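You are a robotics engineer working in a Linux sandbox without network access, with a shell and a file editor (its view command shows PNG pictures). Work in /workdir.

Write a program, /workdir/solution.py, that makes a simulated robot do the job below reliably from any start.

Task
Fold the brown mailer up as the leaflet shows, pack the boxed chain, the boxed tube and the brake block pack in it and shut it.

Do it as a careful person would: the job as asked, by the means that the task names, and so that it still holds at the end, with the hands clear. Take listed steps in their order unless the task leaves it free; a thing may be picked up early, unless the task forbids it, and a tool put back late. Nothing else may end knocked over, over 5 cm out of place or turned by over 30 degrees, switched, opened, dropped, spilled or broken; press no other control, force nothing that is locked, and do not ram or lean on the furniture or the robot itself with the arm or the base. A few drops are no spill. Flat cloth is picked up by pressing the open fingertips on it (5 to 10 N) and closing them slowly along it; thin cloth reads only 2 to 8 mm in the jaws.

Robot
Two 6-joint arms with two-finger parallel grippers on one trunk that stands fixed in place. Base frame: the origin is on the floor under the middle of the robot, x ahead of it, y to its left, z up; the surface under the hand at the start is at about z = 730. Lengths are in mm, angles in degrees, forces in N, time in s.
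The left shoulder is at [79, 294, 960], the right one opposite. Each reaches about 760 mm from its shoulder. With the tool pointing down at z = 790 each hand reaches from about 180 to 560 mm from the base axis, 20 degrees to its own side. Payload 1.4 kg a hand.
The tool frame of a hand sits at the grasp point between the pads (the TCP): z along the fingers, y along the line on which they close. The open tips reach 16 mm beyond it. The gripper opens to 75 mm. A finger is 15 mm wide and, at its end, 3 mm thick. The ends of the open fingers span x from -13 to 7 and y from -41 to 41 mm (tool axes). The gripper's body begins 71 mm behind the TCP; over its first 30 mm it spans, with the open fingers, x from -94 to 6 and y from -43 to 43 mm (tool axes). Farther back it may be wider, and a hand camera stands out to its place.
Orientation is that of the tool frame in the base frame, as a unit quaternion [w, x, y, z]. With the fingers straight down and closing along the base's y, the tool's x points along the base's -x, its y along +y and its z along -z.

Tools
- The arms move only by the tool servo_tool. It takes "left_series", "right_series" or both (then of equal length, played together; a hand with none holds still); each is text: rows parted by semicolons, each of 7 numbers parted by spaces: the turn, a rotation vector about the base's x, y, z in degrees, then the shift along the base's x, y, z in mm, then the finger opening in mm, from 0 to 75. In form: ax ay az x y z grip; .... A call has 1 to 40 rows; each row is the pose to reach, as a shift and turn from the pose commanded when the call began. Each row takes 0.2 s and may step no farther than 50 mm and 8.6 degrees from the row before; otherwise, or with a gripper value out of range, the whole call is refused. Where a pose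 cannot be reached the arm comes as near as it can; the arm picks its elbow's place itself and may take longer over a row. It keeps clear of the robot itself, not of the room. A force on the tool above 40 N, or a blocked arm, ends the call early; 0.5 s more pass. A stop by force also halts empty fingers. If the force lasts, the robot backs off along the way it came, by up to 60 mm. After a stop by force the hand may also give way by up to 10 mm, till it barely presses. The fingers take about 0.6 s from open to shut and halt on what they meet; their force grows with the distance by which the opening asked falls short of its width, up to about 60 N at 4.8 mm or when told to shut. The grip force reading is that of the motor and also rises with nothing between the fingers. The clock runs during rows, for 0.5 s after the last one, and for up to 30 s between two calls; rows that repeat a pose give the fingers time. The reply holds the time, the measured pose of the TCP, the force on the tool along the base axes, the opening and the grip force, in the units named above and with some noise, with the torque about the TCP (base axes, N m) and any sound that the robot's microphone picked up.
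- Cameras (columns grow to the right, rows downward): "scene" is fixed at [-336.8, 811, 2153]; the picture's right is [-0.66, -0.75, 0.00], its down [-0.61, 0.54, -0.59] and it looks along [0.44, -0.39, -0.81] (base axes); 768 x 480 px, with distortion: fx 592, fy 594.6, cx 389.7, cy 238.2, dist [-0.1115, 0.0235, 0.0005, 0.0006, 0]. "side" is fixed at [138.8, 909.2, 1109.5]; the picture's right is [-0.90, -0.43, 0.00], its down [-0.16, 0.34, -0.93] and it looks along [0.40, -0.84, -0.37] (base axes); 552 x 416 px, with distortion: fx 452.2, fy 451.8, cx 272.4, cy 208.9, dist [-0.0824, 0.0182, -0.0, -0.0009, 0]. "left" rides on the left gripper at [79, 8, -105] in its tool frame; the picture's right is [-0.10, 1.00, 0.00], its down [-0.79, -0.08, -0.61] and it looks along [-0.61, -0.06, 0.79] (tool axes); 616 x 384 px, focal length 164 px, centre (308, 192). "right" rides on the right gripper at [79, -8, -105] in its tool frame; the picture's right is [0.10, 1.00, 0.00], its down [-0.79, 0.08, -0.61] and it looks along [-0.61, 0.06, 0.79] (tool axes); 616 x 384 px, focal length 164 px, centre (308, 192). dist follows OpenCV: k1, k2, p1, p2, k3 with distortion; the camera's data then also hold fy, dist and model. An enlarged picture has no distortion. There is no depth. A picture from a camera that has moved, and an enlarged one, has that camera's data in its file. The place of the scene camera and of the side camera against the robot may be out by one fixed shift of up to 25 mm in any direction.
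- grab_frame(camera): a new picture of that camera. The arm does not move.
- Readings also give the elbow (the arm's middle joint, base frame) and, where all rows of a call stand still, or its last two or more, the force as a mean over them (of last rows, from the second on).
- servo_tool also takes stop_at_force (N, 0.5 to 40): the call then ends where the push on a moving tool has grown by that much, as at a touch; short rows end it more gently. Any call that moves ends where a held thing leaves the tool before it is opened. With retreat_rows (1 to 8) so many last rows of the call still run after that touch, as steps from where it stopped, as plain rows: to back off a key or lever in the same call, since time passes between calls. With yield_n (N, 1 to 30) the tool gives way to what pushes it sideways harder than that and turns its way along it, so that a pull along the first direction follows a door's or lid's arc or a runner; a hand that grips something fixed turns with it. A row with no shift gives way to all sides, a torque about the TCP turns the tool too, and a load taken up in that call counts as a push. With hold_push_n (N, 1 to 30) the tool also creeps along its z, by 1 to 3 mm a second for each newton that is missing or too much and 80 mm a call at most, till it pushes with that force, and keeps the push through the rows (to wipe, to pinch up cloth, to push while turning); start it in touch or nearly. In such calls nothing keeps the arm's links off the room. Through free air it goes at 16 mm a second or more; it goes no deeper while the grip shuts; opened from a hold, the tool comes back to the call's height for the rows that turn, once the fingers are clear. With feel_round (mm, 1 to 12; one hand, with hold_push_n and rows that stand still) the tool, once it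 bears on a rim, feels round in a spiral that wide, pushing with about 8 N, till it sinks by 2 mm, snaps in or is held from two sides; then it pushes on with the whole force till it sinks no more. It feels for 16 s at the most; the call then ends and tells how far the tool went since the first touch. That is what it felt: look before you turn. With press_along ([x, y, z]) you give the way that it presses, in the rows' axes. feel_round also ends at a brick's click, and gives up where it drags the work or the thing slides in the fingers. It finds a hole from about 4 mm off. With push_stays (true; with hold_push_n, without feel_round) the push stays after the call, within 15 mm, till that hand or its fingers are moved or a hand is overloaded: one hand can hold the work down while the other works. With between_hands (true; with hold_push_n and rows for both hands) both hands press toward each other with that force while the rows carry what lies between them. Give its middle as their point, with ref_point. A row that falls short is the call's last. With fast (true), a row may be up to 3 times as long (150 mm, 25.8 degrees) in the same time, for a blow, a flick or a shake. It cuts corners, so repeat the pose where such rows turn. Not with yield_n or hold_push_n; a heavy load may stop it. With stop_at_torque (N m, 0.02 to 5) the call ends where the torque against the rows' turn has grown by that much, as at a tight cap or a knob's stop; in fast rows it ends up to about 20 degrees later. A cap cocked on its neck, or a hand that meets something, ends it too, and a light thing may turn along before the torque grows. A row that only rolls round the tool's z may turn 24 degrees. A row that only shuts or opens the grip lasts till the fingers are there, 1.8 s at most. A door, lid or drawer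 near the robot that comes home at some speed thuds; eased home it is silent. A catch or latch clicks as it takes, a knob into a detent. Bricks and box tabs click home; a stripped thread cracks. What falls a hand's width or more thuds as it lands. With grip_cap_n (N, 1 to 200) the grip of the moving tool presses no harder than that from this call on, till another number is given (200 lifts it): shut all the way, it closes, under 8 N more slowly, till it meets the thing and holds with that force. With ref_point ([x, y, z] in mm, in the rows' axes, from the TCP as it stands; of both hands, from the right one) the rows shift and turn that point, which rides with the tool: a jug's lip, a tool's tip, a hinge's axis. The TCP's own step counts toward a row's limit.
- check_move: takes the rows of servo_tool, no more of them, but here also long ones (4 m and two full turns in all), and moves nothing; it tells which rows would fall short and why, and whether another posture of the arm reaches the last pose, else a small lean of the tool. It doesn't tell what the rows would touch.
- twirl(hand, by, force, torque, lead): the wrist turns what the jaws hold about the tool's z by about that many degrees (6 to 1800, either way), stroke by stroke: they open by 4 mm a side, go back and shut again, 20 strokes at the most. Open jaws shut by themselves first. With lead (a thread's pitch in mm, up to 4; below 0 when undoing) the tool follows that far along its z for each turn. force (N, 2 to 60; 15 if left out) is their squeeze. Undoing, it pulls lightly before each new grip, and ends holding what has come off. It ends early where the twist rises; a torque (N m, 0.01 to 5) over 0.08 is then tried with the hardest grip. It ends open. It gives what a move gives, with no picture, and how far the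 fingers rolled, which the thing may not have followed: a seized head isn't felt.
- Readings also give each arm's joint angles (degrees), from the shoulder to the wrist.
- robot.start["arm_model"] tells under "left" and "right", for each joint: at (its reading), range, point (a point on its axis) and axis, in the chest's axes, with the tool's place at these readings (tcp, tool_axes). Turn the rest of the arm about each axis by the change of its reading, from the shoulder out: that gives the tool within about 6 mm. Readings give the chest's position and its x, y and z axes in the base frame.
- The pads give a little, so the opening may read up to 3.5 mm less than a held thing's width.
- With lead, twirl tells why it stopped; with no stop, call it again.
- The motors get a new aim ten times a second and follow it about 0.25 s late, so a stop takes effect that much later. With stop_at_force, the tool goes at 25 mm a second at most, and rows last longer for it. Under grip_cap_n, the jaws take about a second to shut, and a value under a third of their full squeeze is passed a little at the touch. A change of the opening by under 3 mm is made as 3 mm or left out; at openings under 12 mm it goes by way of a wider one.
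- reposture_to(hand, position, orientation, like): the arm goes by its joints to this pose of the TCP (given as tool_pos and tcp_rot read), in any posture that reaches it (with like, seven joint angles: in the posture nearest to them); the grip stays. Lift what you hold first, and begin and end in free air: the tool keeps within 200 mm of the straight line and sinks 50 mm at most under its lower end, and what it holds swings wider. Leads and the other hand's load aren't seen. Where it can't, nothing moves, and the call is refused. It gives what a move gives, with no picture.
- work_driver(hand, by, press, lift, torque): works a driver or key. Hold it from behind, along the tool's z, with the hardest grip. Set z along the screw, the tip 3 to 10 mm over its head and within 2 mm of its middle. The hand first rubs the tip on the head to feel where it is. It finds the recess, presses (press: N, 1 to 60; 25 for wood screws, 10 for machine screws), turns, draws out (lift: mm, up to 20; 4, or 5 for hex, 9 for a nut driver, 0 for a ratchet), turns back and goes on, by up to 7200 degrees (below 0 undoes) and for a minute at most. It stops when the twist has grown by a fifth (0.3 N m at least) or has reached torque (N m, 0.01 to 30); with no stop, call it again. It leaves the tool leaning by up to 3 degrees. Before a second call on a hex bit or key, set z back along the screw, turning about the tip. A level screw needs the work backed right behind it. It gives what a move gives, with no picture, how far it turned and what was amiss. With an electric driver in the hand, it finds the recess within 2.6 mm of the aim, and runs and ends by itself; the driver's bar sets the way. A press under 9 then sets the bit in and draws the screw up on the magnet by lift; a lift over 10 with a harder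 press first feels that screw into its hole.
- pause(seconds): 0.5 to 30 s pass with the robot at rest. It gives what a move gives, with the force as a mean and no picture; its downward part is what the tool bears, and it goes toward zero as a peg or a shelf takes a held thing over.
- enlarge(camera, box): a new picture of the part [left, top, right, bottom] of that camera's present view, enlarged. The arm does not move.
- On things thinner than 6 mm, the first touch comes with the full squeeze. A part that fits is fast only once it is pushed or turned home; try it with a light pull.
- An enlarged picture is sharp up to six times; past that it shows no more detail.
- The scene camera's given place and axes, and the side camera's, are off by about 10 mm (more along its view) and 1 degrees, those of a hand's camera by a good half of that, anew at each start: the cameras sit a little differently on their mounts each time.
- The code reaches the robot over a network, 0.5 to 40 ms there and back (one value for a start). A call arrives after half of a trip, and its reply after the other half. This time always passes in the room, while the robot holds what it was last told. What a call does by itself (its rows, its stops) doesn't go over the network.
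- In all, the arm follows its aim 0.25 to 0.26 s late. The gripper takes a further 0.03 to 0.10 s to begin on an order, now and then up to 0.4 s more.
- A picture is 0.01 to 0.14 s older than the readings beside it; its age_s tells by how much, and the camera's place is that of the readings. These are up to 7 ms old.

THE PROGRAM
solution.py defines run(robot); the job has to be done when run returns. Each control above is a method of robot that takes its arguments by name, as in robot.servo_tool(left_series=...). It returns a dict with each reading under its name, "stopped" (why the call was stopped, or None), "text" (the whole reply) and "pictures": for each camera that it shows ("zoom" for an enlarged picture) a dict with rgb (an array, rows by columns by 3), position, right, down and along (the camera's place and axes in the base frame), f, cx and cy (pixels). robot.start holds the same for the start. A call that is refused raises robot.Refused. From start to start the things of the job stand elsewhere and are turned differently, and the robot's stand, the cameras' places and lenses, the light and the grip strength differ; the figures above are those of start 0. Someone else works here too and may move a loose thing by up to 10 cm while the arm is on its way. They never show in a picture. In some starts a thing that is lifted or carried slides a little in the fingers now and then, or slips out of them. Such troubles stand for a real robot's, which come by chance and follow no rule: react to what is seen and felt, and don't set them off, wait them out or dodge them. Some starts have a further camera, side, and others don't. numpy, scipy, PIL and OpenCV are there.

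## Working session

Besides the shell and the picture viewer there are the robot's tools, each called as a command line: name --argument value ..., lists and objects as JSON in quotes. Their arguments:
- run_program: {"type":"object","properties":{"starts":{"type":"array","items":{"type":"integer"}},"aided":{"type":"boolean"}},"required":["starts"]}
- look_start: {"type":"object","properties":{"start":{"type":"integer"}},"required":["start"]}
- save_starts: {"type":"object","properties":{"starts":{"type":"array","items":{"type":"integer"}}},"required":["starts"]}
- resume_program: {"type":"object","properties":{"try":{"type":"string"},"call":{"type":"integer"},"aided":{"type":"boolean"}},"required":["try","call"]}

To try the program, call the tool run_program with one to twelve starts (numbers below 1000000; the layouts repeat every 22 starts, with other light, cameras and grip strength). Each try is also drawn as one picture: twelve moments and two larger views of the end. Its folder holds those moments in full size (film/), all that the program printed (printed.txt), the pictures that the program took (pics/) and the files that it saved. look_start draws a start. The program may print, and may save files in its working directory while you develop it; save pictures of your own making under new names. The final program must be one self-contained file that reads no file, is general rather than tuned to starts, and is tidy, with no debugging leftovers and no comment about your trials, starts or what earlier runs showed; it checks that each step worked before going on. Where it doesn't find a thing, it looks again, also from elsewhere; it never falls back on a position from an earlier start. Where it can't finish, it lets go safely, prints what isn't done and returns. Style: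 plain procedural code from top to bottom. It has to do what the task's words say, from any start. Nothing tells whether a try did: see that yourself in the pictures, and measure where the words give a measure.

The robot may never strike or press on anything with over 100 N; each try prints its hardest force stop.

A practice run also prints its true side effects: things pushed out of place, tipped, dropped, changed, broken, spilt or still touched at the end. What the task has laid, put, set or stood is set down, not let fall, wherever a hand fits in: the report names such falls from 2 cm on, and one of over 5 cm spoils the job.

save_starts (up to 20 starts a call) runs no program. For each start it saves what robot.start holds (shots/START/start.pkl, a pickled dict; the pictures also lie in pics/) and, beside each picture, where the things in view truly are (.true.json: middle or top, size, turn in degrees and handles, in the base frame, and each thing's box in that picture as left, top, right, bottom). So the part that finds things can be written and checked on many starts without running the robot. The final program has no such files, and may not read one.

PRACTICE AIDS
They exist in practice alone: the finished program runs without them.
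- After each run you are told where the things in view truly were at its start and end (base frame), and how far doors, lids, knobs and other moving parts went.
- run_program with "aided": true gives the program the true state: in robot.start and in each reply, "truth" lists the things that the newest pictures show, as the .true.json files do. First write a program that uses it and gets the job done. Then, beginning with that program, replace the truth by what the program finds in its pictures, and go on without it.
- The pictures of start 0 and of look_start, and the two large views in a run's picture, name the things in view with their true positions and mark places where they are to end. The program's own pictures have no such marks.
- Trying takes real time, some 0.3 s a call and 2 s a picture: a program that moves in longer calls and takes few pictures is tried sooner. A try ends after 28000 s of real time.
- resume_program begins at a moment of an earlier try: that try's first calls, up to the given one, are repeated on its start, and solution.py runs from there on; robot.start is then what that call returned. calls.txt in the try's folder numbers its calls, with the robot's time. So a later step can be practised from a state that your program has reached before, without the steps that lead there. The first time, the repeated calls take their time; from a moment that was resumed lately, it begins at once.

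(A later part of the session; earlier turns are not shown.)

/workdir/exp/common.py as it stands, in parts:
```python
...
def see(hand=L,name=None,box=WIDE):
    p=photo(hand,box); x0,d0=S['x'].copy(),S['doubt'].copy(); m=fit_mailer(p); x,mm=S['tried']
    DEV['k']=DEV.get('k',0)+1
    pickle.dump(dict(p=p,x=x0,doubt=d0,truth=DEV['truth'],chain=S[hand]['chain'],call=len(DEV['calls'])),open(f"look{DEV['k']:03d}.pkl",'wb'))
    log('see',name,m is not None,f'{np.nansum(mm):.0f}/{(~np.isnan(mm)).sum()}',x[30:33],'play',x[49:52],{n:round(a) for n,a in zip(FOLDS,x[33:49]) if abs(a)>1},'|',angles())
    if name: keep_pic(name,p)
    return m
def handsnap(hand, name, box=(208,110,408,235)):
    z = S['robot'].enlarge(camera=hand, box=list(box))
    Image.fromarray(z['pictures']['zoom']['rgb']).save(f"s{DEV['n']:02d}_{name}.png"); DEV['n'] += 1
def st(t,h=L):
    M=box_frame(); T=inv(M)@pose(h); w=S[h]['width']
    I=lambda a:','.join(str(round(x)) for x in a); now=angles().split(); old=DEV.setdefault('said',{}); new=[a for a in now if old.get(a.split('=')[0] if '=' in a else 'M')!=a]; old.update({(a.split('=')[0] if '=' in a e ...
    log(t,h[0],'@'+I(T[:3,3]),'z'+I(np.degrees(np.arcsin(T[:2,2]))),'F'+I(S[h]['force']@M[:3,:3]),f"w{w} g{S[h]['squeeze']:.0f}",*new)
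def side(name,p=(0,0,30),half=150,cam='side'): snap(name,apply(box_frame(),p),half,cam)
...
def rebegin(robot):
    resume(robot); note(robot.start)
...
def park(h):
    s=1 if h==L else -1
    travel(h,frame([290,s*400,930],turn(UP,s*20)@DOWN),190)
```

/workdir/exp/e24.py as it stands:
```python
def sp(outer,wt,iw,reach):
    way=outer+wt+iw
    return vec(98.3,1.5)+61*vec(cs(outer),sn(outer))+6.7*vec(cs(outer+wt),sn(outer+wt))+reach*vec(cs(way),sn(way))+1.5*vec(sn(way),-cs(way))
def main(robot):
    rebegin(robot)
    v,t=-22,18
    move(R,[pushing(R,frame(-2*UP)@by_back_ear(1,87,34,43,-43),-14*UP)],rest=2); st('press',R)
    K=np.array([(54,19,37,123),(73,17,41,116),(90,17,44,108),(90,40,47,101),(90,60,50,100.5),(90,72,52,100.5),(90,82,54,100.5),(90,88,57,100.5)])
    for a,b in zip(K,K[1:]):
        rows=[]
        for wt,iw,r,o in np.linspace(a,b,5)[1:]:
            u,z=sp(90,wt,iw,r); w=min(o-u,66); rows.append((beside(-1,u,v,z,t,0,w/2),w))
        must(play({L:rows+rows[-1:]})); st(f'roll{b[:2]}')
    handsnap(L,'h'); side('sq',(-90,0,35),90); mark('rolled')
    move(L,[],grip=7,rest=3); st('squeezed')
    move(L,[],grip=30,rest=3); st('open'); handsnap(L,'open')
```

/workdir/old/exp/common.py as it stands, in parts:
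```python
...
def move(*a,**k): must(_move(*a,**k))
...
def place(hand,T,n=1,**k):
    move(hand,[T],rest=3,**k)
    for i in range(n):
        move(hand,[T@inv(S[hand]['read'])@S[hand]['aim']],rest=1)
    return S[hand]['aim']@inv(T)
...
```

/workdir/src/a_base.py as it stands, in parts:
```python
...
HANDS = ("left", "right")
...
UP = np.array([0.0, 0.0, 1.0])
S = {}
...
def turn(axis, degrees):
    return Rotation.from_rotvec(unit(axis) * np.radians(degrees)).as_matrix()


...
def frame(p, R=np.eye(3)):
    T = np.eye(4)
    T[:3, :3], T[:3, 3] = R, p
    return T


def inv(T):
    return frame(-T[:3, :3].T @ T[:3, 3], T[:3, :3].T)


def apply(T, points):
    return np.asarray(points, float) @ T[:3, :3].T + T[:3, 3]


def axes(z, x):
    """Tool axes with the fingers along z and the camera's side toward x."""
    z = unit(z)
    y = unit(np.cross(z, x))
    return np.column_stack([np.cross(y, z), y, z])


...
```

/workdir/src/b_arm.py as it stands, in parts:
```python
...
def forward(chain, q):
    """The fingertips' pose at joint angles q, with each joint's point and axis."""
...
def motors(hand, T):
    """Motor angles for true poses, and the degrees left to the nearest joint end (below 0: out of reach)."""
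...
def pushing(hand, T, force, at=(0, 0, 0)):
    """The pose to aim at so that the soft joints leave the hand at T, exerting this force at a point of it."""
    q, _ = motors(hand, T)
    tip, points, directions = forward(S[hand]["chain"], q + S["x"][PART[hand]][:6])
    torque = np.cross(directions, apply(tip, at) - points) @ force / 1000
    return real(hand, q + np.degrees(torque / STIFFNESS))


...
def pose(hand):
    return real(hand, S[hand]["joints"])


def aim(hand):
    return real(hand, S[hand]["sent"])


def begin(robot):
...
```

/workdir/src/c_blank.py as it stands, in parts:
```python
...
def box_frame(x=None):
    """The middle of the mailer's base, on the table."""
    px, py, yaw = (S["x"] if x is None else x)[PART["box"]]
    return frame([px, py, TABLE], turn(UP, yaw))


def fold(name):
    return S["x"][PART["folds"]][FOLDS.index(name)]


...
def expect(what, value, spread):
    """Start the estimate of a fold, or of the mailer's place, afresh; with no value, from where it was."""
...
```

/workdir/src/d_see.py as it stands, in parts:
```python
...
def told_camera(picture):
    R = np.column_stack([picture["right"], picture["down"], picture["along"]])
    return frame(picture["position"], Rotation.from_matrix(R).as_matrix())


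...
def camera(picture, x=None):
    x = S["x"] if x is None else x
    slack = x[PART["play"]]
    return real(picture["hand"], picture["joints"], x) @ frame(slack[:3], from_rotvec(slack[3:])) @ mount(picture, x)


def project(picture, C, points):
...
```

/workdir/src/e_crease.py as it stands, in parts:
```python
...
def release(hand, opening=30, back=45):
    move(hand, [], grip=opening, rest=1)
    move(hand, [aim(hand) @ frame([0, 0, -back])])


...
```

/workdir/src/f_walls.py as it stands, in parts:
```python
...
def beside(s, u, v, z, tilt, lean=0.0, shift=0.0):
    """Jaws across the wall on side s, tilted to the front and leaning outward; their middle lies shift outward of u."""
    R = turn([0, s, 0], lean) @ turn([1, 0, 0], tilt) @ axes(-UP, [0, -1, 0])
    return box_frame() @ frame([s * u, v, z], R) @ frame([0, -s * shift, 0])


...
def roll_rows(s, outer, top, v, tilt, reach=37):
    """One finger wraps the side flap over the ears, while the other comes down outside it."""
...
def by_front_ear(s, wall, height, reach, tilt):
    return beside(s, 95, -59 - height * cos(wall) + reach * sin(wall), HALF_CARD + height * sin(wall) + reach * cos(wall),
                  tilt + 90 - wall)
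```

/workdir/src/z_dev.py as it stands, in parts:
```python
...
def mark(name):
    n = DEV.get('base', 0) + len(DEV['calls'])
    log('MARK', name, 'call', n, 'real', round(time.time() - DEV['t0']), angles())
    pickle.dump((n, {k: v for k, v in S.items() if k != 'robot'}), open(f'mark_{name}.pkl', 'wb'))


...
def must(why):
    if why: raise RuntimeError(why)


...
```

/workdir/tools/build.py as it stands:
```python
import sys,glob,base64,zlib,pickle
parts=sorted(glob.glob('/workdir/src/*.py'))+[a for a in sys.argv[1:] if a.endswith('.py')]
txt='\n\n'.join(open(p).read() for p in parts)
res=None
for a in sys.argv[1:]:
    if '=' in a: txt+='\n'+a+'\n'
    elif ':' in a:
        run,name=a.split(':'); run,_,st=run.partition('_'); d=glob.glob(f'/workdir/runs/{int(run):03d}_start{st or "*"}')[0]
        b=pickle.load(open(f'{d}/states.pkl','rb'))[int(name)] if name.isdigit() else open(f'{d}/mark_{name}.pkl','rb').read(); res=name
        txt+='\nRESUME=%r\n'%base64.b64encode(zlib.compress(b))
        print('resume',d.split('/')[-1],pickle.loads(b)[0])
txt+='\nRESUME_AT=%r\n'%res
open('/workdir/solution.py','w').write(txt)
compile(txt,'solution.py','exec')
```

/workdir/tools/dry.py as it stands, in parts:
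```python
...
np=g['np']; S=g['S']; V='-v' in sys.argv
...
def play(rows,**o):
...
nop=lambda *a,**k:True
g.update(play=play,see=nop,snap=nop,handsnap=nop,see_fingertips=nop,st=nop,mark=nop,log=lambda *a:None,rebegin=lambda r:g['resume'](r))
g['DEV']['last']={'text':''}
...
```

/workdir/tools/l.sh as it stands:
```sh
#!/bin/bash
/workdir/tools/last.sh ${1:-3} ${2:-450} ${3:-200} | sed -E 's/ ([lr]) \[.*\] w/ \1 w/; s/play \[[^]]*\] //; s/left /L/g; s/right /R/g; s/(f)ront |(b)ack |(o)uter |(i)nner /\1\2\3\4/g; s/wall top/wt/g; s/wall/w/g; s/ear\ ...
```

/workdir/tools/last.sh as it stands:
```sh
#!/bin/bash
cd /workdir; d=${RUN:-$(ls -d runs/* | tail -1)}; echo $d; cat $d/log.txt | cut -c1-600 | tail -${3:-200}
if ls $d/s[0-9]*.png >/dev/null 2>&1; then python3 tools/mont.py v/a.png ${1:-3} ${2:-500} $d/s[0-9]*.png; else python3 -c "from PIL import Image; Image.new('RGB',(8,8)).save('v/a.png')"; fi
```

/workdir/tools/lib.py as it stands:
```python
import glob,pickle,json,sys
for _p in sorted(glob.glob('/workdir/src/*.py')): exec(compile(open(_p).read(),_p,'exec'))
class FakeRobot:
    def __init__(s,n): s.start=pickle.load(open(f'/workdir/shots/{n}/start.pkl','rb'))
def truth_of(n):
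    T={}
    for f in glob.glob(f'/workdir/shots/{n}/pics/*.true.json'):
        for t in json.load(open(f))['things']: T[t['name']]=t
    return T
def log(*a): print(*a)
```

resume_program --try "055_start0" --call 322 --aided true

```text
start 0: the program ran to its end; ended at 734 s after 16 calls; force stops 0; side effects: spares mailer right back ear is still touched; spares mailer left inner is still touched; picture: runs/059_start0/film.png
truly, at the start (base frame, mm): brown mailer middle [407.0, 270.0, 731.0], turned -61.0 degrees; boxed chain middle [454.0, -181.0, 749.0], turned -156.0 degrees; brown mailer inside top [410.0, 272.0, 733.0], turned -61.0 degrees; boxed tube middle [486.0, -257.0, 755.0], turned -159.0 degrees; brake block pack middle [424.0, -111.0, 748.0], turned -157.0 degrees; brown mailer front wall middle [329.0, 226.0, 731.0], turned to 0.0 degrees (shut 90.0, open 0.0); brown mailer right front ear middle [389.0, 121.0, 731.0], turned to -0.0 degrees (shut 90.0, open 0.0); bicycle spares board middle [455.0, -183.0, 734.0], turned -157.0 degrees; brown mailer right outer wall middle [470.0, 157.0, 731.0], turned to -0.0 degrees (shut 90.0, open 0.0); brown mailer left front ear middle [271.0, 333.0, 731.0], turned to -0.0 degrees (shut 90.0, open 0.0); brown mailer right wall top middle [486.0, 127.0, 731.0], turned to 0.0 degrees (shut 90.0, open 0.0); brown mailer back wall middle [485.0, 313.0, 731.0], turned to -0.0 degrees (shut 90.0, open 0.0); brown mailer right inner wall middle [502.0, 98.0, 731.0], turned to 0.0 degrees (shut 90.0, open 0.0); brown mailer left outer wall middle [344.0, 382.0, 731.0], turned to -0.0 degrees (shut 90.0, open 0.0); brown mailer right back ear middle [543.0, 207.0, 731.0], turned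 to 0.0 degrees (shut 90.0, open 0.0); brown mailer left wall top middle [328.0, 412.0, 731.0], turned to 0.0 degrees (shut 90.0, open 0.0)
truly, at the end (base frame, mm): brown mailer middle [417.0, 153.0, 731.0], turned -61.0 degrees; boxed chain middle [454.0, -181.0, 749.0], turned -156.0 degrees; brown mailer inside top [420.0, 155.0, 733.0], turned -61.0 degrees; boxed tube middle [486.0, -257.0, 755.0], turned -159.0 degrees; brake block pack middle [424.0, -111.0, 748.0], turned -157.0 degrees; brown mailer left front ear middle [338.0, 218.0, 764.0], turned to 90.0 degrees (shut 90.0, open 0.0); brown mailer left outer wall middle [368.0, 239.0, 762.0], turned to 90.3 degrees (shut 90.0, open 0.0); brown mailer left inner wall middle [374.0, 229.0, 766.0], turned to 111.8 degrees (shut 90.0, open 0.0); brown mailer right back ear middle [491.0, 87.0, 760.0], turned to 90.6 degrees (shut 90.0, open 0.0); brown mailer right outer wall middle [475.0, 50.0, 754.0], turned to 47.2 degrees (shut 90.0, open 0.0); brown mailer right front ear middle [432.0, 51.0, 764.0], turned to 86.0 degrees (shut 90.0, open 0.0); brown mailer right wall top middle [487.0, 30.0, 779.0], turned to 1.1 degrees (shut 90.0, open 0.0); brown mailer left wall top middle [370.0, 236.0, 794.0], turned to 57.9 degrees (shut 90.0, open 0.0); brown mailer left back ear middle [398.0, 252.0, 760.0], turned to 90.0 degrees (shut 90.0, open 0.0); brown mailer right inner wall middle [496.0, 12.0, 805.0], turned to 4.6 degrees (shut 90.0, open 0.0); brown mailer right lid wing middle [519.0, 86.0, 851.0], turned to 1.2 degrees (shut 90.0, open 0.0)
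truly, parts that move: brown mailer front wall turns from 90 (shut) to 0 (open) degrees: 0 at the start, 0 to 82 on the way, 82 at the end; brown mailer right front ear turns from 90 (shut) to 0 (open) degrees: -0 at the start, -0 to 86 on the way, 86 at the end; brown mailer right outer wall turns from 90 (shut) to 0 (open) degrees: -0 at the start, -0 to 47.3 on the way, 47.2 at the end; brown mailer left front ear turns from 90 (shut) to 0 (open) degrees: -0 at the start, -0 to 98.8 on the way, 90 at the end; brown mailer right wall top turns from 90 (shut) to 0 (open) degrees: 0 at the start, 0 to 1.1 on the way, 1.1 at the end; brown mailer back wall turns from 90 (shut) to 0 (open) degrees: -0 at the start, -0 to 91.9 on the way, 82.1 at the end; brown mailer right inner wall turns from 90 (shut) to 0 (open) degrees: 0 at the start, 0 to 4.6 on the way, 4.6 at the end; brown mailer left outer wall turns from 90 (shut) to 0 (open) degrees: -0 at the start, -0 to 92 on the way, 90.3 at the end
```

```bash
cd /workdir; tools/l.sh 3 450 40
```

```text
runs/059_start0
[323 717s] press r @95,10,30 z0,42 F1,-3,20 w2.0 g60 M415,154,731,-61,t0 LBE=98 LFE=96 LIW=19 LLW=5 LOW=91 LWT=58 RBE=90 RFE=86 RIW=5 ROW=47
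[324 718s] roll[73. 17.] l @-90,-24,67 z-1,18 F-4,-1,5 w64.7 g0 LFE=99 LIW=26 LWT=67
[325 720s] roll[90. 17.] l @-81,-22,53 z0,18 F-1,0,6 w60.5 g0 FW=78 LBE=95 LFE=97 LIW=52 LOW=90 LWT=61
[326 721s] roll[90. 40.] l @-76,-20,34 z0,18 F-2,-3,4 w46.5 g0 LBE=91 LFE=94 LIW=74 LWT=58
[327 723s] roll[90. 60.] l @-83,-20,21 z0,18 F1,0,5 w33.3 g2 M416,153,731,-61,t0 FW=79 LFE=92 LIW=101 LWT=51
[328 725s] STOPPED stopped in row 5 (Lhand):the held thing Lthe tool; the commanded pose is now the measured one
[329 726s] roll[90. 72.] l @-87,-20,15 z0,18 F-1,0,8 w25.2 g3 FW=80 LFE=90 LIW=110 LWT=52
[330 728s] STOPPED stopped in row 5 (Lhand):the held thing Lthe tool; the commanded pose is now the measured one
[331 728s] roll[90. 82.] l @-91,-20,10 z0,18 F-2,-3,5 w16.8 g1 FW=81 LBE=90 LIW=116 LWT=56
[332 730s] roll[90. 88.] l @-93,-20,6 z0,19 F2,1,3 w10.4 g3 FW=82 LIW=120 LWT=58 RBE=91
[335 730s] MARK rolled call 335 real 60 M416,153,731,-61,t0 FW=82 LBE=90 LFE=90 LIW=118 LOW=90 LWT=58 RBE=91 RFE=86 RIW=5 ROW=47
[336 732s] squeezed l @-94,-21,6 z0,19 F-1,0,2 w8.5 g39 M417,153,731,-61,t0 LIW=121 LWT=59
[337 734s] open l @-93,-21,6 z0,19 F0,-1,1 w29.6 g1 LIW=112 LWT=58
[338 734s] real time 66.59529757499695
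```

```bash
cd /workdir; cat > exp/e25.py <<'E'
def zoom(h,name,p,half=30):
    q=S['robot'].grab_frame(camera=h)['pictures'][h]; T=forward(S[h]['chain'],S[h]['joints'])[0]
    q=dict(q,hand=h,joints=S[h]['joints'],mount=inv(T)@told_camera(q)); c=project(q,camera(q),apply(box_frame(),p)); c=np.clip(c,[half*1.6,half],[616-half*1.6,384-half])
    handsnap(h,name,[int(c[0]-half*1.6),int(c[1]-half),int(c[0]+half*1.6),int(c[1]+half)])
def main(robot):
    rebegin(robot)
    release(R,20,50); st('rel',R); side('a',(0,0,55),130); st('')
    T=box_frame()@frame([60,-10,72],axes([0,.4,-1],[0.5,-1,0])); move(R,[frame(20*UP)@aim(R),T],rest=2,grip=60); zoom(R,'z',(-92,0,20),36)
    a=82; move(R,[by_front_ear(1,a,32,38,22)@frame([0,0,-45])],grip=20); place(R,[by_front_ear(1,a,32,38,22)]); move(R,[],grip=0,rest=1); st('took',R)
    H=by_front_ear(1,90,32,38,22); move(R,[pushing(R,H,-10*UP)],speed=30,rest=3); st('FW',R); side('b',(0,0,55),130); st('')
    mark('fw')
E
python3 tools/build.py exp/common.py exp/e25.py 59:rolled
```

```text
resume 059_start0 335
```

resume_program --try "059_start0" --call 335 --aided true

```text
start 0: the program ran to its end; ended at 735 s after 5 calls; force stops 0; side effects: spares mailer left side is still touched; spares mailer left inner is still touched; picture: runs/060_start0/film.png
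truly, at the start (base frame, mm): brown mailer middle [407.0, 270.0, 731.0], turned -61.0 degrees; boxed chain middle [454.0, -181.0, 749.0], turned -156.0 degrees; brown mailer inside top [410.0, 272.0, 733.0], turned -61.0 degrees; boxed tube middle [486.0, -257.0, 755.0], turned -159.0 degrees; brake block pack middle [424.0, -111.0, 748.0], turned -157.0 degrees; brown mailer front wall middle [329.0, 226.0, 731.0], turned to 0.0 degrees (shut 90.0, open 0.0); brown mailer right front ear middle [389.0, 121.0, 731.0], turned to -0.0 degrees (shut 90.0, open 0.0); bicycle spares board middle [455.0, -183.0, 734.0], turned -157.0 degrees; brown mailer right outer wall middle [470.0, 157.0, 731.0], turned to -0.0 degrees (shut 90.0, open 0.0); brown mailer left front ear middle [271.0, 333.0, 731.0], turned to -0.0 degrees (shut 90.0, open 0.0); brown mailer right wall top middle [486.0, 127.0, 731.0], turned to 0.0 degrees (shut 90.0, open 0.0); brown mailer back wall middle [485.0, 313.0, 731.0], turned to -0.0 degrees (shut 90.0, open 0.0); brown mailer right inner wall middle [502.0, 98.0, 731.0], turned to 0.0 degrees (shut 90.0, open 0.0); brown mailer left outer wall middle [344.0, 382.0, 731.0], turned to -0.0 degrees (shut 90.0, open 0.0); brown mailer right back ear middle [543.0, 207.0, 731.0], turned to 0.0 degrees (shut 90.0, open 0.0); brown mailer left wall top middle [328.0, 412.0, 731.0], turned to 0.0 degrees (shut 90.0, open 0.0)
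truly, at the end (base frame, mm): brown mailer middle [409.0, 148.0, 732.0], turned -64.0 degrees; boxed chain middle [454.0, -181.0, 749.0], turned -156.0 degrees; brown mailer inside top [413.0, 150.0, 733.0], turned -64.0 degrees; boxed tube middle [486.0, -257.0, 755.0], turned -159.0 degrees; brake block pack middle [424.0, -111.0, 748.0], turned -157.0 degrees; brown mailer left front ear middle [334.0, 217.0, 764.0], turned to 90.0 degrees (shut 90.0, open 0.0); brown mailer left outer wall middle [366.0, 236.0, 762.0], turned to 90.4 degrees (shut 90.0, open 0.0); brown mailer left inner wall middle [369.0, 230.0, 766.0], turned to 119.1 degrees (shut 90.0, open 0.0); brown mailer left wall top middle [368.0, 233.0, 794.0], turned to 59.5 degrees (shut 90.0, open 0.0); brown mailer left back ear middle [401.0, 250.0, 764.0], turned to 90.0 degrees (shut 90.0, open 0.0); brown mailer right front ear middle [419.0, 41.0, 764.0], turned to 78.3 degrees (shut 90.0, open 0.0); brown mailer right back ear middle [484.0, 79.0, 764.0], turned to 90.3 degrees (shut 90.0, open 0.0); brown mailer right outer wall middle [465.0, 33.0, 742.0], turned to 19.7 degrees (shut 90.0, open 0.0); brown mailer front wall middle [352.0, 120.0, 761.0], turned to 82.0 degrees (shut 90.0, open 0.0); brown mailer right lid wing middle [525.0, 83.0, 850.0], turned to 1.2 degrees (shut 90.0, open 0.0); brown mailer right wall top middle [478.0, 5.0, 753.0], turned to 0.9 degrees (shut 90.0, open 0.0)
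truly, parts that move: brown mailer front wall turns from 90 (shut) to 0 (open) degrees: 0 at the start, 0 to 82 on the way, 82 at the end; brown mailer right front ear turns from 90 (shut) to 0 (open) degrees: -0 at the start, -0 to 86.1 on the way, 78.3 at the end; brown mailer right outer wall turns from 90 (shut) to 0 (open) degrees: -0 at the start, -0 to 47.2 on the way, 19.7 at the end; brown mailer left front ear turns from 90 (shut) to 0 (open) degrees: -0 at the start, -0 to 98.8 on the way, 90 at the end; brown mailer right wall top turns from 90 (shut) to 0 (open) degrees: 0 at the start, 0 to 1.1 on the way, 0.9 at the end; brown mailer back wall turns from 90 (shut) to 0 (open) degrees: -0 at the start, -0 to -0 on the way, -0 at the end; brown mailer right inner wall turns from 90 (shut) to 0 (open) degrees: 0 at the start, 0 to 4.6 on the way, 4.4 at the end; brown mailer left outer wall turns from 90 (shut) to 0 (open) degrees: -0 at the start, -0 to 92 on the way, 90.4 at the end
```

```bash
cd /workdir; cp runs/059_start0/s00* runs/060_start0/s90.png; cp runs/059_start0/s01* runs/060_start0/s91.png; tools/l.sh 3 500 40
```

```text
runs/060_start0
[337 733s] rel r @102,-57,34 z1,32 F-1,6,-2 w20.0 g0 M408,147,732,-65,t0 FW=82 LBE=90 LFE=90 LIW=119 LOW=90 LWT=59 RBE=90 RFE=78 RIW=4 ROW=19
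[339 733s]  l @-94,-23,5 z0,18 F-1,-1,2 w11.1 g3
[340 735s] NOTE Rhand out of reach, approached as far as the arm can row 7 (row 7:the arm would meet the other arm; short by 12.0 mm and 3.0 degrees)
[340 735s]   File "solution.py", line 924, in main
    T=box_frame()@frame([60,-10,72],axes([0,.4,-1],[0.5,-1,0])); move(R,[frame(20*UP)@aim(R),T],rest=2,grip=60); zoom(R,z,(-92,0,20),36)
  File "solution.py", line 239, in move
    raise RuntimeError(why)
RuntimeError:row 7 (row 7:the arm would meet the other arm; short by 12.0 mm and 3.0 degrees)
[340 735s] real time 47.27143836021423
```

View /workdir/v/a.png

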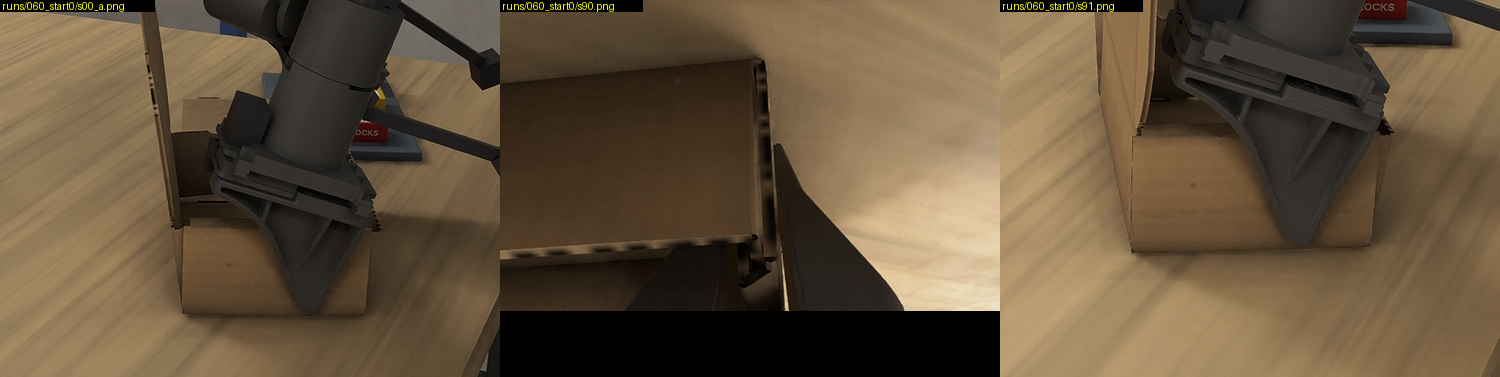

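```bash
cd /workdir; python3 - <<'E'
p='src/e_crease.py'; t=open(p).read()
t=t.replace('''    move(hand, [], grip=opening, rest=1)
    move(hand, [aim(hand) @ frame([0, 0, -back])])''','''    move(hand, [pose(hand)], rest=1)
    move(hand, [], grip=opening, rest=1)
    move(hand, [aim(hand) @ frame([0, 0, -back])])''')
open(p,'w').write(t)
t=open('exp/e25.py').read(); z=t[:t.index('def main')]
t=open('exp/e24.py').read(); z+=t[:t.index('def main')]
open('exp/common.py','a').write(z)
E
cat > exp/e26.py <<'E'
def roll(h,s,v,t):
    o=fold(HANDS[s>0]+' outer wall'); B=box_frame()
    rows=roll_rows(s,o,8,v,t,32)[:10]; T=rows[0][0]
    move(h,[frame(12*s*B[:3,0]+50*UP)@T,frame(12*s*B[:3,0])@T],grip=0,rest=1); move(h,[T],speed=60)
    must(play({h:rows+rows[-1:]})); st('up',h)
    K=np.array([(18,17,32,135),(54,19,36,123),(73,17,40,116),(90,17,44,108),(90,40,47,101),(90,60,50,100.5),(90,72,52,100.5),(90,82,54,100.5),(90,88,57,100.5)])
    for a,b in zip(K,K[1:]):
        rows=[]
        for wt,iw,r,o in np.linspace(a,b,5)[1:]:
            u,z=sp(90,wt,iw,r); w=min(o-u,66); rows.append((beside(s,u,v,z,t,0,w/2),w))
        must(play({h:rows+rows[-1:]})); st(f'roll{b[:2]}',h)
    mark('rolled'+h)
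    move(h,[],grip=7,rest=3); st('squeezed',h)
    move(h,[],grip=40,rest=3); st('open',h)
def main(robot):
    rebegin(robot)
    H=beside(-1,95,5,15,24)
    move(L,[H@frame([0,0,-70])],grip=18); place(L,[H]); move(L,[],grip=1.6,rest=5); st('both')
    release(R,20,60); st('rel',R); st('')
    for f,z in ((5,5),(10,10),(16,13)):
        move(L,[pushing(L,frame(-z*UP)@H,-f*UP)],speed=40,rest=3); side('p',(0,0,75),110); st(f'press{f}')
    expect('back wall',90,4); expect('front wall',88,5); expect('lid',-5,5); expect('box',None,[4,4,3])
    move(R,[beside(1,80,-30,125,28)],rest=2); see(R,'r')
    mark('held')
    roll(R,1,-22,28); zoom(L,'z',(92,0,20),36)
E
python3 tools/build.py exp/common.py exp/e26.py 55:314; sed -i 's/handsnap=nop/handsnap=nop,zoom=nop/' tools/dry.py; python3 tools/dry.py
```

```text
resume 055_start0 314
dry ok
```

resume_program --try "055_start0" --call 314 --aided true

```text
start 0: the program ran to its end; ended at 745 s after 32 calls; force stops 0; side effects: spares mailer is still touched; spares mailer left front ear is still touched; spares mailer left back ear is still touched; spares mailer left side is still touched; spares mailer left dust is still touched; picture: runs/061_start0/film.png
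truly, at the start (base frame, mm): brown mailer middle [407.0, 270.0, 731.0], turned -61.0 degrees; boxed chain middle [454.0, -181.0, 749.0], turned -156.0 degrees; brown mailer inside top [410.0, 272.0, 733.0], turned -61.0 degrees; boxed tube middle [486.0, -257.0, 755.0], turned -159.0 degrees; brake block pack middle [424.0, -111.0, 748.0], turned -157.0 degrees; brown mailer front wall middle [329.0, 226.0, 731.0], turned to 0.0 degrees (shut 90.0, open 0.0); brown mailer right front ear middle [389.0, 121.0, 731.0], turned to -0.0 degrees (shut 90.0, open 0.0); bicycle spares board middle [455.0, -183.0, 734.0], turned -157.0 degrees; brown mailer right outer wall middle [470.0, 157.0, 731.0], turned to -0.0 degrees (shut 90.0, open 0.0); brown mailer left front ear middle [271.0, 333.0, 731.0], turned to -0.0 degrees (shut 90.0, open 0.0); brown mailer right wall top middle [486.0, 127.0, 731.0], turned to 0.0 degrees (shut 90.0, open 0.0); brown mailer back wall middle [485.0, 313.0, 731.0], turned to -0.0 degrees (shut 90.0, open 0.0); brown mailer right inner wall middle [502.0, 98.0, 731.0], turned to 0.0 degrees (shut 90.0, open 0.0); brown mailer left outer wall middle [344.0, 382.0, 731.0], turned to -0.0 degrees (shut 90.0, open 0.0); brown mailer right back ear middle [543.0, 207.0, 731.0], turned to 0.0 degrees (shut 90.0, open 0.0); brown mailer left wall top middle [328.0, 412.0, 731.0], turned to 0.0 degrees (shut 90.0, open 0.0)
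truly, at the end (base frame, mm): brown mailer middle [416.0, 154.0, 732.0], turned -61.0 degrees; boxed chain middle [454.0, -181.0, 749.0], turned -156.0 degrees; boxed tube middle [486.0, -257.0, 755.0], turned -159.0 degrees; brake block pack middle [424.0, -111.0, 748.0], turned -157.0 degrees; brown mailer right front ear middle [432.0, 54.0, 763.0], turned to 89.5 degrees (shut 90.0, open 0.0); brown mailer right outer wall middle [464.0, 68.0, 762.0], turned to 89.6 degrees (shut 90.0, open 0.0); brown mailer right inner wall middle [461.0, 75.0, 764.0], turned to 98.3 degrees (shut 90.0, open 0.0); brown mailer left outer wall middle [357.0, 261.0, 751.0], turned to 38.4 degrees (shut 90.0, open 0.0); brown mailer left front ear middle [339.0, 220.0, 763.0], turned to 90.9 degrees (shut 90.0, open 0.0); brown mailer left back ear middle [399.0, 253.0, 761.0], turned to 91.0 degrees (shut 90.0, open 0.0); brown mailer right wall top middle [463.0, 71.0, 793.0], turned to 80.9 degrees (shut 90.0, open 0.0); brown mailer left wall top middle [344.0, 284.0, 772.0], turned to 1.1 degrees (shut 90.0, open 0.0); brown mailer right back ear middle [491.0, 87.0, 761.0], turned to 89.5 degrees (shut 90.0, open 0.0); brown mailer left inner wall middle [332.0, 305.0, 795.0], turned to 6.7 degrees (shut 90.0, open 0.0); brown mailer front wall middle [362.0, 124.0, 762.0], turned to 85.3 degrees (shut 90.0, open 0.0); brown mailer back wall middle [468.0, 183.0, 762.0], turned to 89.6 degrees (shut 90.0, open 0.0)
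truly, parts that move: brown mailer front wall turns from 90 (shut) to 0 (open) degrees: 0 at the start, 0 to 85.3 on the way, 85.3 at the end; brown mailer right front ear turns from 90 (shut) to 0 (open) degrees: -0 at the start, -0 to 90.1 on the way, 89.5 at the end; brown mailer right outer wall turns from 90 (shut) to 0 (open) degrees: -0 at the start, -0 to 90.4 on the way, 89.6 at the end; brown mailer left front ear turns from 90 (shut) to 0 (open) degrees: -0 at the start, -0 to 90.9 on the way, 90.9 at the end; brown mailer right wall top turns from 90 (shut) to 0 (open) degrees: 0 at the start, 0 to 96.2 on the way, 80.9 at the end; brown mailer back wall turns from 90 (shut) to 0 (open) degrees: -0 at the start, -0 to 91.9 on the way, 89.6 at the end; brown mailer right inner wall turns from 90 (shut) to 0 (open) degrees: 0 at the start, 0 to 99.5 on the way, 98.3 at the end; brown mailer left outer wall turns from 90 (shut) to 0 (open) degrees: -0 at the start, -0 to 47.2 on the way, 38.4 at the end
```

```bash
cd /workdir; tools/l.sh 3 450 40
```

```text
runs/061_start0
[318 712s] both l @-94,4,14 z0,24 F-2,-2,0 w2.7 g13 M415,154,732,-61,t0 BW=82 LBE=89 LFE=90 LIW=7 LOW=38 RBE=89 RFE=86 RIW=5 ROW=47
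[321 715s] rel r @96,-13,84 z0,35 F-2,8,-2 w20.0 g0 M416,154,732,-61,t0 FW=77 LFE=89 RBE=90
[321 715s]  l @-94,4,14 z0,24 F-2,0,0 w2.7 g13
[324 717s] press5 l @-96,4,10 z0,24 F0,-2,11 w2.9 g13 M416,154,731,-61,t0
[326 718s] press10 l @-96,3,5 z0,23 F-1,-4,19 w2.7 g13 LBE=90 LFE=90
[328 720s] press16 l @-97,0,2 z0,23 F-1,-2,28 w2.9 g13 LBE=91 LFE=91
[330 722s] see r True 53/79 [413.3 152.  -60.9] {fw:85, bw:90, lid:-8, Lfe:89, Lbe:91, Low:49, Liw:8, Llid wing:4, Rfe:88, Rbe:93, Row:49, Riw:5} | M416,154,731,-61,t0 BW=90 FW=85 LBE=91 LFE=91 LIW=7 LOW=38 RFE=86 RIW=5
[330 722s] MARK held call 330 real 48 M416,154,731,-61,t0 BW=90 FW=85 LBE=91 LFE=91 LIW=7 LOW=38 RFE=86 RIW=5
[333 728s] up r @107,-22,98 z1,28 F3,-5,3 w42.2 g0 RFE=90 RIW=12 ROW=90 RWT=10
[334 729s] roll[54. 19.] r @95,-22,80 z1,28 F5,-9,4 w64.1 g0 RIW=17 RWT=49
[335 731s] roll[73. 17.] r @89,-21,69 z1,28 F2,0,5 w64.1 g0 RWT=67
[336 732s] roll[90. 17.] r @81,-21,55 z0,28 F2,0,5 w57.9 g0 FW=85 RIW=16 RWT=86
[337 734s] roll[90. 40.] r @78,-19,39 z0,29 F1,0,6 w46.1 g0 RIW=26 RWT=96
[338 736s] roll[90. 60.] r @83,-17,25 z0,29 F2,-7,5 w34.8 g1 RIW=48
[339 738s] roll[90. 72.] r @87,-17,18 z0,29 F1,-4,5 w25.0 g2 RIW=64
[340 740s] roll[90. 82.] r @89,-18,17 z-1,29 F0,3,14 w19.1 g12 RIW=86 RWT=80
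[341 742s] STOPPED stopped in row 5 (Rhand):the held thing Lthe tool; the commanded pose is now the measured one
[342 742s] NOTE heard click, click
[342 742s] roll[90. 88.] r @94,-21,7 z0,28 F3,-7,2 w12.2 g0 RIW=99
[342 742s] MARK rolledRcall 342 real 101 M416,154,731,-61,t0 FW=85 LBE=91 LFE=91 LIW=7 LOW=38 RBE=90 RFE=90 RIW=99 ROW=90 RWT=80
[343 744s] squeezed r @94,-21,7 z0,28 F4,-10,2 w8.6 g39 RIW=100 RWT=81
[344 745s] open r @94,-20,7 z0,28 F2,-9,2 w39.6 g0 M416,154,732,-61,t0 RIW=98
[346 745s] real time 108.71546959877014
```

```bash
cd /workdir
python3 - <<'E'
t=open('exp/e26.py').read(); open('exp/common.py','a').write(t[:t.index('def main')])
E
cat > exp/e27.py <<'E'
def main(robot):
    rebegin(robot)
    H=beside(1,95,2,9,24)
    place(R,[H],grip=24); move(R,[],grip=0,rest=2); move(R,[pushing(R,H,-12*UP)],rest=2); st('hold',R)
    release(L,14,70); st('rel')
    expect('back wall',90,4); expect('front wall',85,5); expect('lid',-5,5); expect('box',None,[4,4,3]); expect('left outer wall',45,10)
    expect('right outer wall',90,1); expect('right wall top',81,1); expect('right inner wall',98,1)
    move(L,[beside(-1,80,-30,125,20)],rest=2); see(L,'l'); mark('held')
    roll(L,-1,-22,22)
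    release(L,40,80); release(R,30,80); st('free',R); park(R)
    expect('left outer wall',90,1); expect('left wall top',81,1); expect('left inner wall',98,1); expect('back wall',86,4); expect('front wall',85,4); expect('lid',0,5); expect('right lid wing',2,4); expect('box',None,[5,5,3])
    move(L,[beside(-1,0,-30,125,20)],rest=2); see(L,'l'); side('done',(0,0,90),150); mark('boxed')
E
python3 tools/build.py exp/common.py exp/e27.py 61:344; python3 tools/dry.py
```

```text
resume 061_start0 344
roll>move:8 l m12 q[0, -5, 150, 14, 103, 26] low67 PLATE22 | r m34 q[43, 61, 66, 34, 95, 16] low-10 | GAP209
dry ok
```

resume_program --try "061_start0" --call 344 --aided true

```text
start 0: the program ran to its end; ended at 794 s after 36 calls; force stops 0; side effects: none; picture: runs/062_start0/film.png
truly, at the start (base frame, mm): brown mailer middle [407.0, 270.0, 731.0], turned -61.0 degrees; boxed chain middle [454.0, -181.0, 749.0], turned -156.0 degrees; brown mailer inside top [410.0, 272.0, 733.0], turned -61.0 degrees; boxed tube middle [486.0, -257.0, 755.0], turned -159.0 degrees; brake block pack middle [424.0, -111.0, 748.0], turned -157.0 degrees; brown mailer front wall middle [329.0, 226.0, 731.0], turned to 0.0 degrees (shut 90.0, open 0.0); brown mailer right front ear middle [389.0, 121.0, 731.0], turned to -0.0 degrees (shut 90.0, open 0.0); bicycle spares board middle [455.0, -183.0, 734.0], turned -157.0 degrees; brown mailer right outer wall middle [470.0, 157.0, 731.0], turned to -0.0 degrees (shut 90.0, open 0.0); brown mailer left front ear middle [271.0, 333.0, 731.0], turned to -0.0 degrees (shut 90.0, open 0.0); brown mailer right wall top middle [486.0, 127.0, 731.0], turned to 0.0 degrees (shut 90.0, open 0.0); brown mailer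 back wall middle [485.0, 313.0, 731.0], turned to -0.0 degrees (shut 90.0, open 0.0); brown mailer right inner wall middle [502.0, 98.0, 731.0], turned to 0.0 degrees (shut 90.0, open 0.0); brown mailer left outer wall middle [344.0, 382.0, 731.0], turned to -0.0 degrees (shut 90.0, open 0.0); brown mailer right back ear middle [543.0, 207.0, 731.0], turned to 0.0 degrees (shut 90.0, open 0.0); brown mailer left wall top middle [328.0, 412.0, 731.0], turned to 0.0 degrees (shut 90.0, open 0.0)
truly, at the end (base frame, mm): brown mailer middle [417.0, 154.0, 731.0], turned -61.0 degrees; boxed chain middle [454.0, -181.0, 749.0], turned -156.0 degrees; brown mailer inside top [420.0, 156.0, 733.0], turned -61.0 degrees; boxed tube middle [486.0, -257.0, 755.0], turned -159.0 degrees; brake block pack middle [424.0, -111.0, 748.0], turned -157.0 degrees; brown mailer lid middle [471.0, 184.0, 850.0], turned to -1.4 degrees (shut 90.0, open 0.0); brown mailer front wall middle [364.0, 124.0, 762.0], turned to 87.1 degrees (shut 90.0, open 0.0); brown mailer tuck flap middle [473.0, 185.0, 934.0], turned to 0.8 degrees (shut 90.0, open 0.0); brown mailer left wall top middle [371.0, 237.0, 794.0], turned to 69.7 degrees (shut 90.0, open 0.0); brown mailer right wall top middle [463.0, 71.0, 793.0], turned to 81.9 degrees (shut 90.0, open 0.0); brown mailer left inner wall middle [373.0, 232.0, 765.0], turned to 106.3 degrees (shut 90.0, open 0.0); brown mailer back wall middle [469.0, 183.0, 762.0], turned to 89.3 degrees (shut 90.0, open 0.0); brown mailer left front ear middle [341.0, 220.0, 762.0], turned to 89.5 degrees (shut 90.0, open 0.0); brown mailer right front ear middle [433.0, 54.0, 762.0], turned to 89.5 degrees (shut 90.0, open 0.0); brown mailer right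 inner wall middle [461.0, 74.0, 763.0], turned to 97.3 degrees (shut 90.0, open 0.0); brown mailer left lid wing middle [417.0, 279.0, 851.0], turned to 2.6 degrees (shut 90.0, open 0.0)
truly, parts that move: brown mailer front wall turns from 90 (shut) to 0 (open) degrees: 0 at the start, 0 to 87.1 on the way, 87.1 at the end; brown mailer right front ear turns from 90 (shut) to 0 (open) degrees: -0 at the start, -0 to 90.1 on the way, 89.5 at the end; brown mailer right outer wall turns from 90 (shut) to 0 (open) degrees: -0 at the start, -0 to 90.4 on the way, 89.6 at the end; brown mailer left front ear turns from 90 (shut) to 0 (open) degrees: -0 at the start, -0 to 91.1 on the way, 89.5 at the end; brown mailer right wall top turns from 90 (shut) to 0 (open) degrees: 0 at the start, 0 to 96.2 on the way, 81.9 at the end; brown mailer back wall turns from 90 (shut) to 0 (open) degrees: -0 at the start, -0 to 91.9 on the way, 89.3 at the end; brown mailer right inner wall turns from 90 (shut) to 0 (open) degrees: 0 at the start, 0 to 99.5 on the way, 97.3 at the end; brown mailer left outer wall turns from 90 (shut) to 0 (open) degrees: -0 at the start, -0 to 90.4 on the way, 89.7 at the end
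```

```bash
cd /workdir; tools/l.sh 3 450 40
```

```text
runs/062_start0
[348 750s] hold r @94,0,7 z0,24 F2,-4,13 w8.5 g60 M416,154,731,-61,t0 FW=85 LBE=91 LFE=91 LIW=7 LOW=38 RBE=90 RFE=90 RIW=99 ROW=90 RWT=82
[351 754s] rel l @-97,-32,60 z0,22 F-1,1,-3 w13.7 g0 M416,155,731,-61,t0 FW=86 LFE=88 LLW=3 RIW=98
[353 756s] see l True 52/64 [413.9 151.7 -60.5] {fw:86, bw:89, lid:-5, Lfe:89, Lbe:91, Low:38, Liw:7, Llid wing:4, Rfe:88, Rbe:93, Row:89, Rwt:80, Riw:97} | M416,155,731,-61,t0 BW=89 FW=86 LFE=88 LIW=7 LLW=3 RBE=90 RFE=90 RIW=98 ROW=90 RWT=82
[353 756s] MARK held call 353 real 126 M416,155,731,-61,t0 BW=89 FW=86 LFE=88 LIW=7 LLW=3 RBE=90 RFE=90 RIW=98 ROW=90 RWT=82
[356 762s] up l @-110,-26,93 z-1,21 F-6,-3,3 w42.8 g0 LFE=90 LIW=16 LOW=90 LWT=13
[357 764s] roll[54. 19.] l @-101,-26,75 z-2,21 F-5,-1,2 w64.4 g0 LIW=17 LWT=62
[358 765s] roll[73. 17.] l @-91,-26,64 z-1,21 F-4,-2,4 w64.5 g0 LIW=16 LWT=81
[359 767s] roll[90. 17.] l @-82,-25,49 z-1,21 F0,1,2 w58.4 g0 LIW=15 LWT=97
[360 768s] roll[90. 40.] l @-78,-23,32 z0,22 F2,1,2 w46.5 g1 LIW=33 LWT=99
[361 770s] roll[90. 60.] l @-83,-23,18 z0,22 F2,0,3 w35.2 g0 LBE=90 LIW=52
[362 773s] STOPPED stopped in row 5 (Lhand):the held thing Lthe tool; the commanded pose is now the measured one
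[363 774s] roll[90. 72.] l @-88,-23,13 z0,22 F-4,-1,2 w25.4 g1 M417,154,732,-61,t0 FW=87 LFE=89 LIW=79 LOW=89 LWT=86
[364 775s] STOPPED stopped in row 5 (Lhand):the held thing Lthe tool; the commanded pose is now the measured one
[365 776s] roll[90. 82.] l @-92,-22,12 z-1,22 F-2,-4,10 w16.6 g9 M417,154,731,-61,t0 LFE=90 LIW=100 LOW=90 LWT=72
[366 778s] STOPPED stopped in row 5 (Lhand):the held thing Lthe tool; the commanded pose is now the measured one
[367 778s] roll[90. 88.] l @-95,-21,7 z0,22 F-3,-4,6 w11.1 g4 LIW=109 LWT=69
[367 778s] MARK rolledLcall 367 real 181 M417,154,731,-61,t0 FW=87 LBE=90 LFE=90 LIW=109 LOW=90 LWT=69 RBE=90 RFE=90 RIW=98 ROW=90 RWT=82
[368 780s] squeezed l @-96,-21,7 z-1,22 F-3,-5,9 w8.6 g38 LIW=111
[369 782s] open l @-96,-22,6 z0,22 F2,0,1 w39.6 g0 LIW=106 LWT=70
[375 788s] free r @94,-32,75 z0,24 F-2,9,-1 w30.6 g0 RIW=97
[378 794s] see l True 45/59 [413.9 150.5 -60.4] {fw:87, bw:89, lid:-2, Lfe:89, Lbe:91, Low:90, Lwt:81, Liw:98, Llid wing:4, Rfe:88, Rbe:93, Row:89, Rwt:80, Riw:97, Rlid wing:3} | M417,154,731,-61,t0 BW=89 FW=87 LFE=90 LIW=106 LLW=3 LWT=70 RFE=90 RIW=
[380 794s] MARK boxed call 380 real 208 M417,154,731,-61,t0 BW=89 FW=87 LFE=90 LIW=106 LLW=3 LWT=70 RFE=90 RIW=97 RWT=82
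[380 794s] real time 208.46101307868958
```

```bash
cd /workdir
cat > tools/f4.py <<'E'
exec(open('/workdir/tools/lib.py').read())
for n in range(20):
    begin(FakeRobot(n)); T=truth_of(n); out=[]
    for k in ('boxed tube','boxed chain','brake block pack'):
        if k not in T: out.append('?'); continue
        t=T[k]; c=np.array(t['centre']); d=c[:2]-[60,-300]; rel=(t['yaw']-np.degrees(np.arctan2(d[1],d[0]))+90)%180-90
        ok=[a for a in range(0,55,5) if max(min(motors('right',frame([*c[:2],z],turn(UP,t['yaw']+f)@turn([0,1,0],-a)@axes(-UP,[-1,0,0])))[1] for z in (746,800)) for f in (0,180))>3]
        out.append(f"r{np.hypot(*d):.0f} rel{rel:.0f} {ok[0] if ok else None}-{ok[-1] if ok else ''}")
    b=T.get('bicycle spares board'); m=T['brown mailer']
    print(n,' | '.join(out),'board',b and (b['centre'][:2],b['yaw']),'M',m['centre'][:2],m['yaw'])
E
python3 tools/f4.py | sed 's/\.0//g'
```

```text
0 r428 rel15 0-50 | r412 rel7 0-50 | r410 rel-4 0-50 board ([455, -183], -157) M [407, 270] -61
1 r562 rel33 25-50 | r613 rel43 40-50 | r667 rel47 None- board None M [434, 298] -98
2 r581 rel88 None- | r498 rel-89 0-45 | r423 rel-89 0-50 board None M [410, 222] -29
3 r314 rel-62 0-50 | r387 rel-65 0-50 | r458 rel-70 0-50 board ([443, -348], 107) M [404, -5] -103
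4 r558 rel-67 40-50 | r485 rel-60 0-50 | r420 rel-56 0-50 board None M [406, 233] -27
5 r635 rel62 None- | r563 rel62 35-50 | r498 rel56 5-50 board None M [418, 254] -63
6 r242 rel-32 0-25 | r292 rel-43 0-50 | r349 rel-53 0-50 board ([336, -210], 154) M [364, 220] -120
7 r292 rel-87 0-45 | r373 rel-85 0-50 | r449 rel-87 0-50 board ([431, -281], 97) M [472, 129] 177
8 r369 rel60 0-50 | r444 rel68 0-50 | r514 rel70 0-50 board ([499, -250], 73) M [297, 132] -70
9 r474 rel45 0-50 | r538 rel54 20-50 | r599 rel57 50-50 board None M [405, 189] -97
10 r411 rel-84 0-50 | r493 rel-83 0-50 | r568 rel-85 None- board None M [368, 15] -74
11 r316 rel19 0-45 | r297 rel7 0-35 | r299 rel-9 0-35 board ([355, -332], -180) M [359, 89] -120
12 r514 rel-72 0-50 | r437 rel-66 0-50 | r369 rel-62 0-50 board None M [353, 157] -103
13 r439 rel85 0-50 | r522 rel89 None- | r597 rel88 None- board None M [467, 256] -61
14 r340 rel-0 0-45 | r352 rel16 0-50 | r378 rel26 0-50 board ([410, -274], 19) M [473, 173] -167
15 r374 rel-49 0-50 | r319 rel-36 0-50 | r279 rel-24 0-35 board ([376, -250], -28) M [417, 172] -120
16 r472 rel44 0-50 | r418 rel39 0-50 | r377 rel28 0-50 board ([478, -335], -147) M [445, 162] -106
17 r596 rel41 35-50 | r544 rel38 20-50 | r502 rel30 10-50 board None M [447, 290] -102
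18 r512 rel44 10-50 | r457 rel39 0-50 | r412 rel30 0-50 board None M [405, 272] 28
19 r218 rel44 0-25 | r283 rel59 0-50 | r350 rel64 0-50 board ([322, -197], 79) M [419, 173] 159
```

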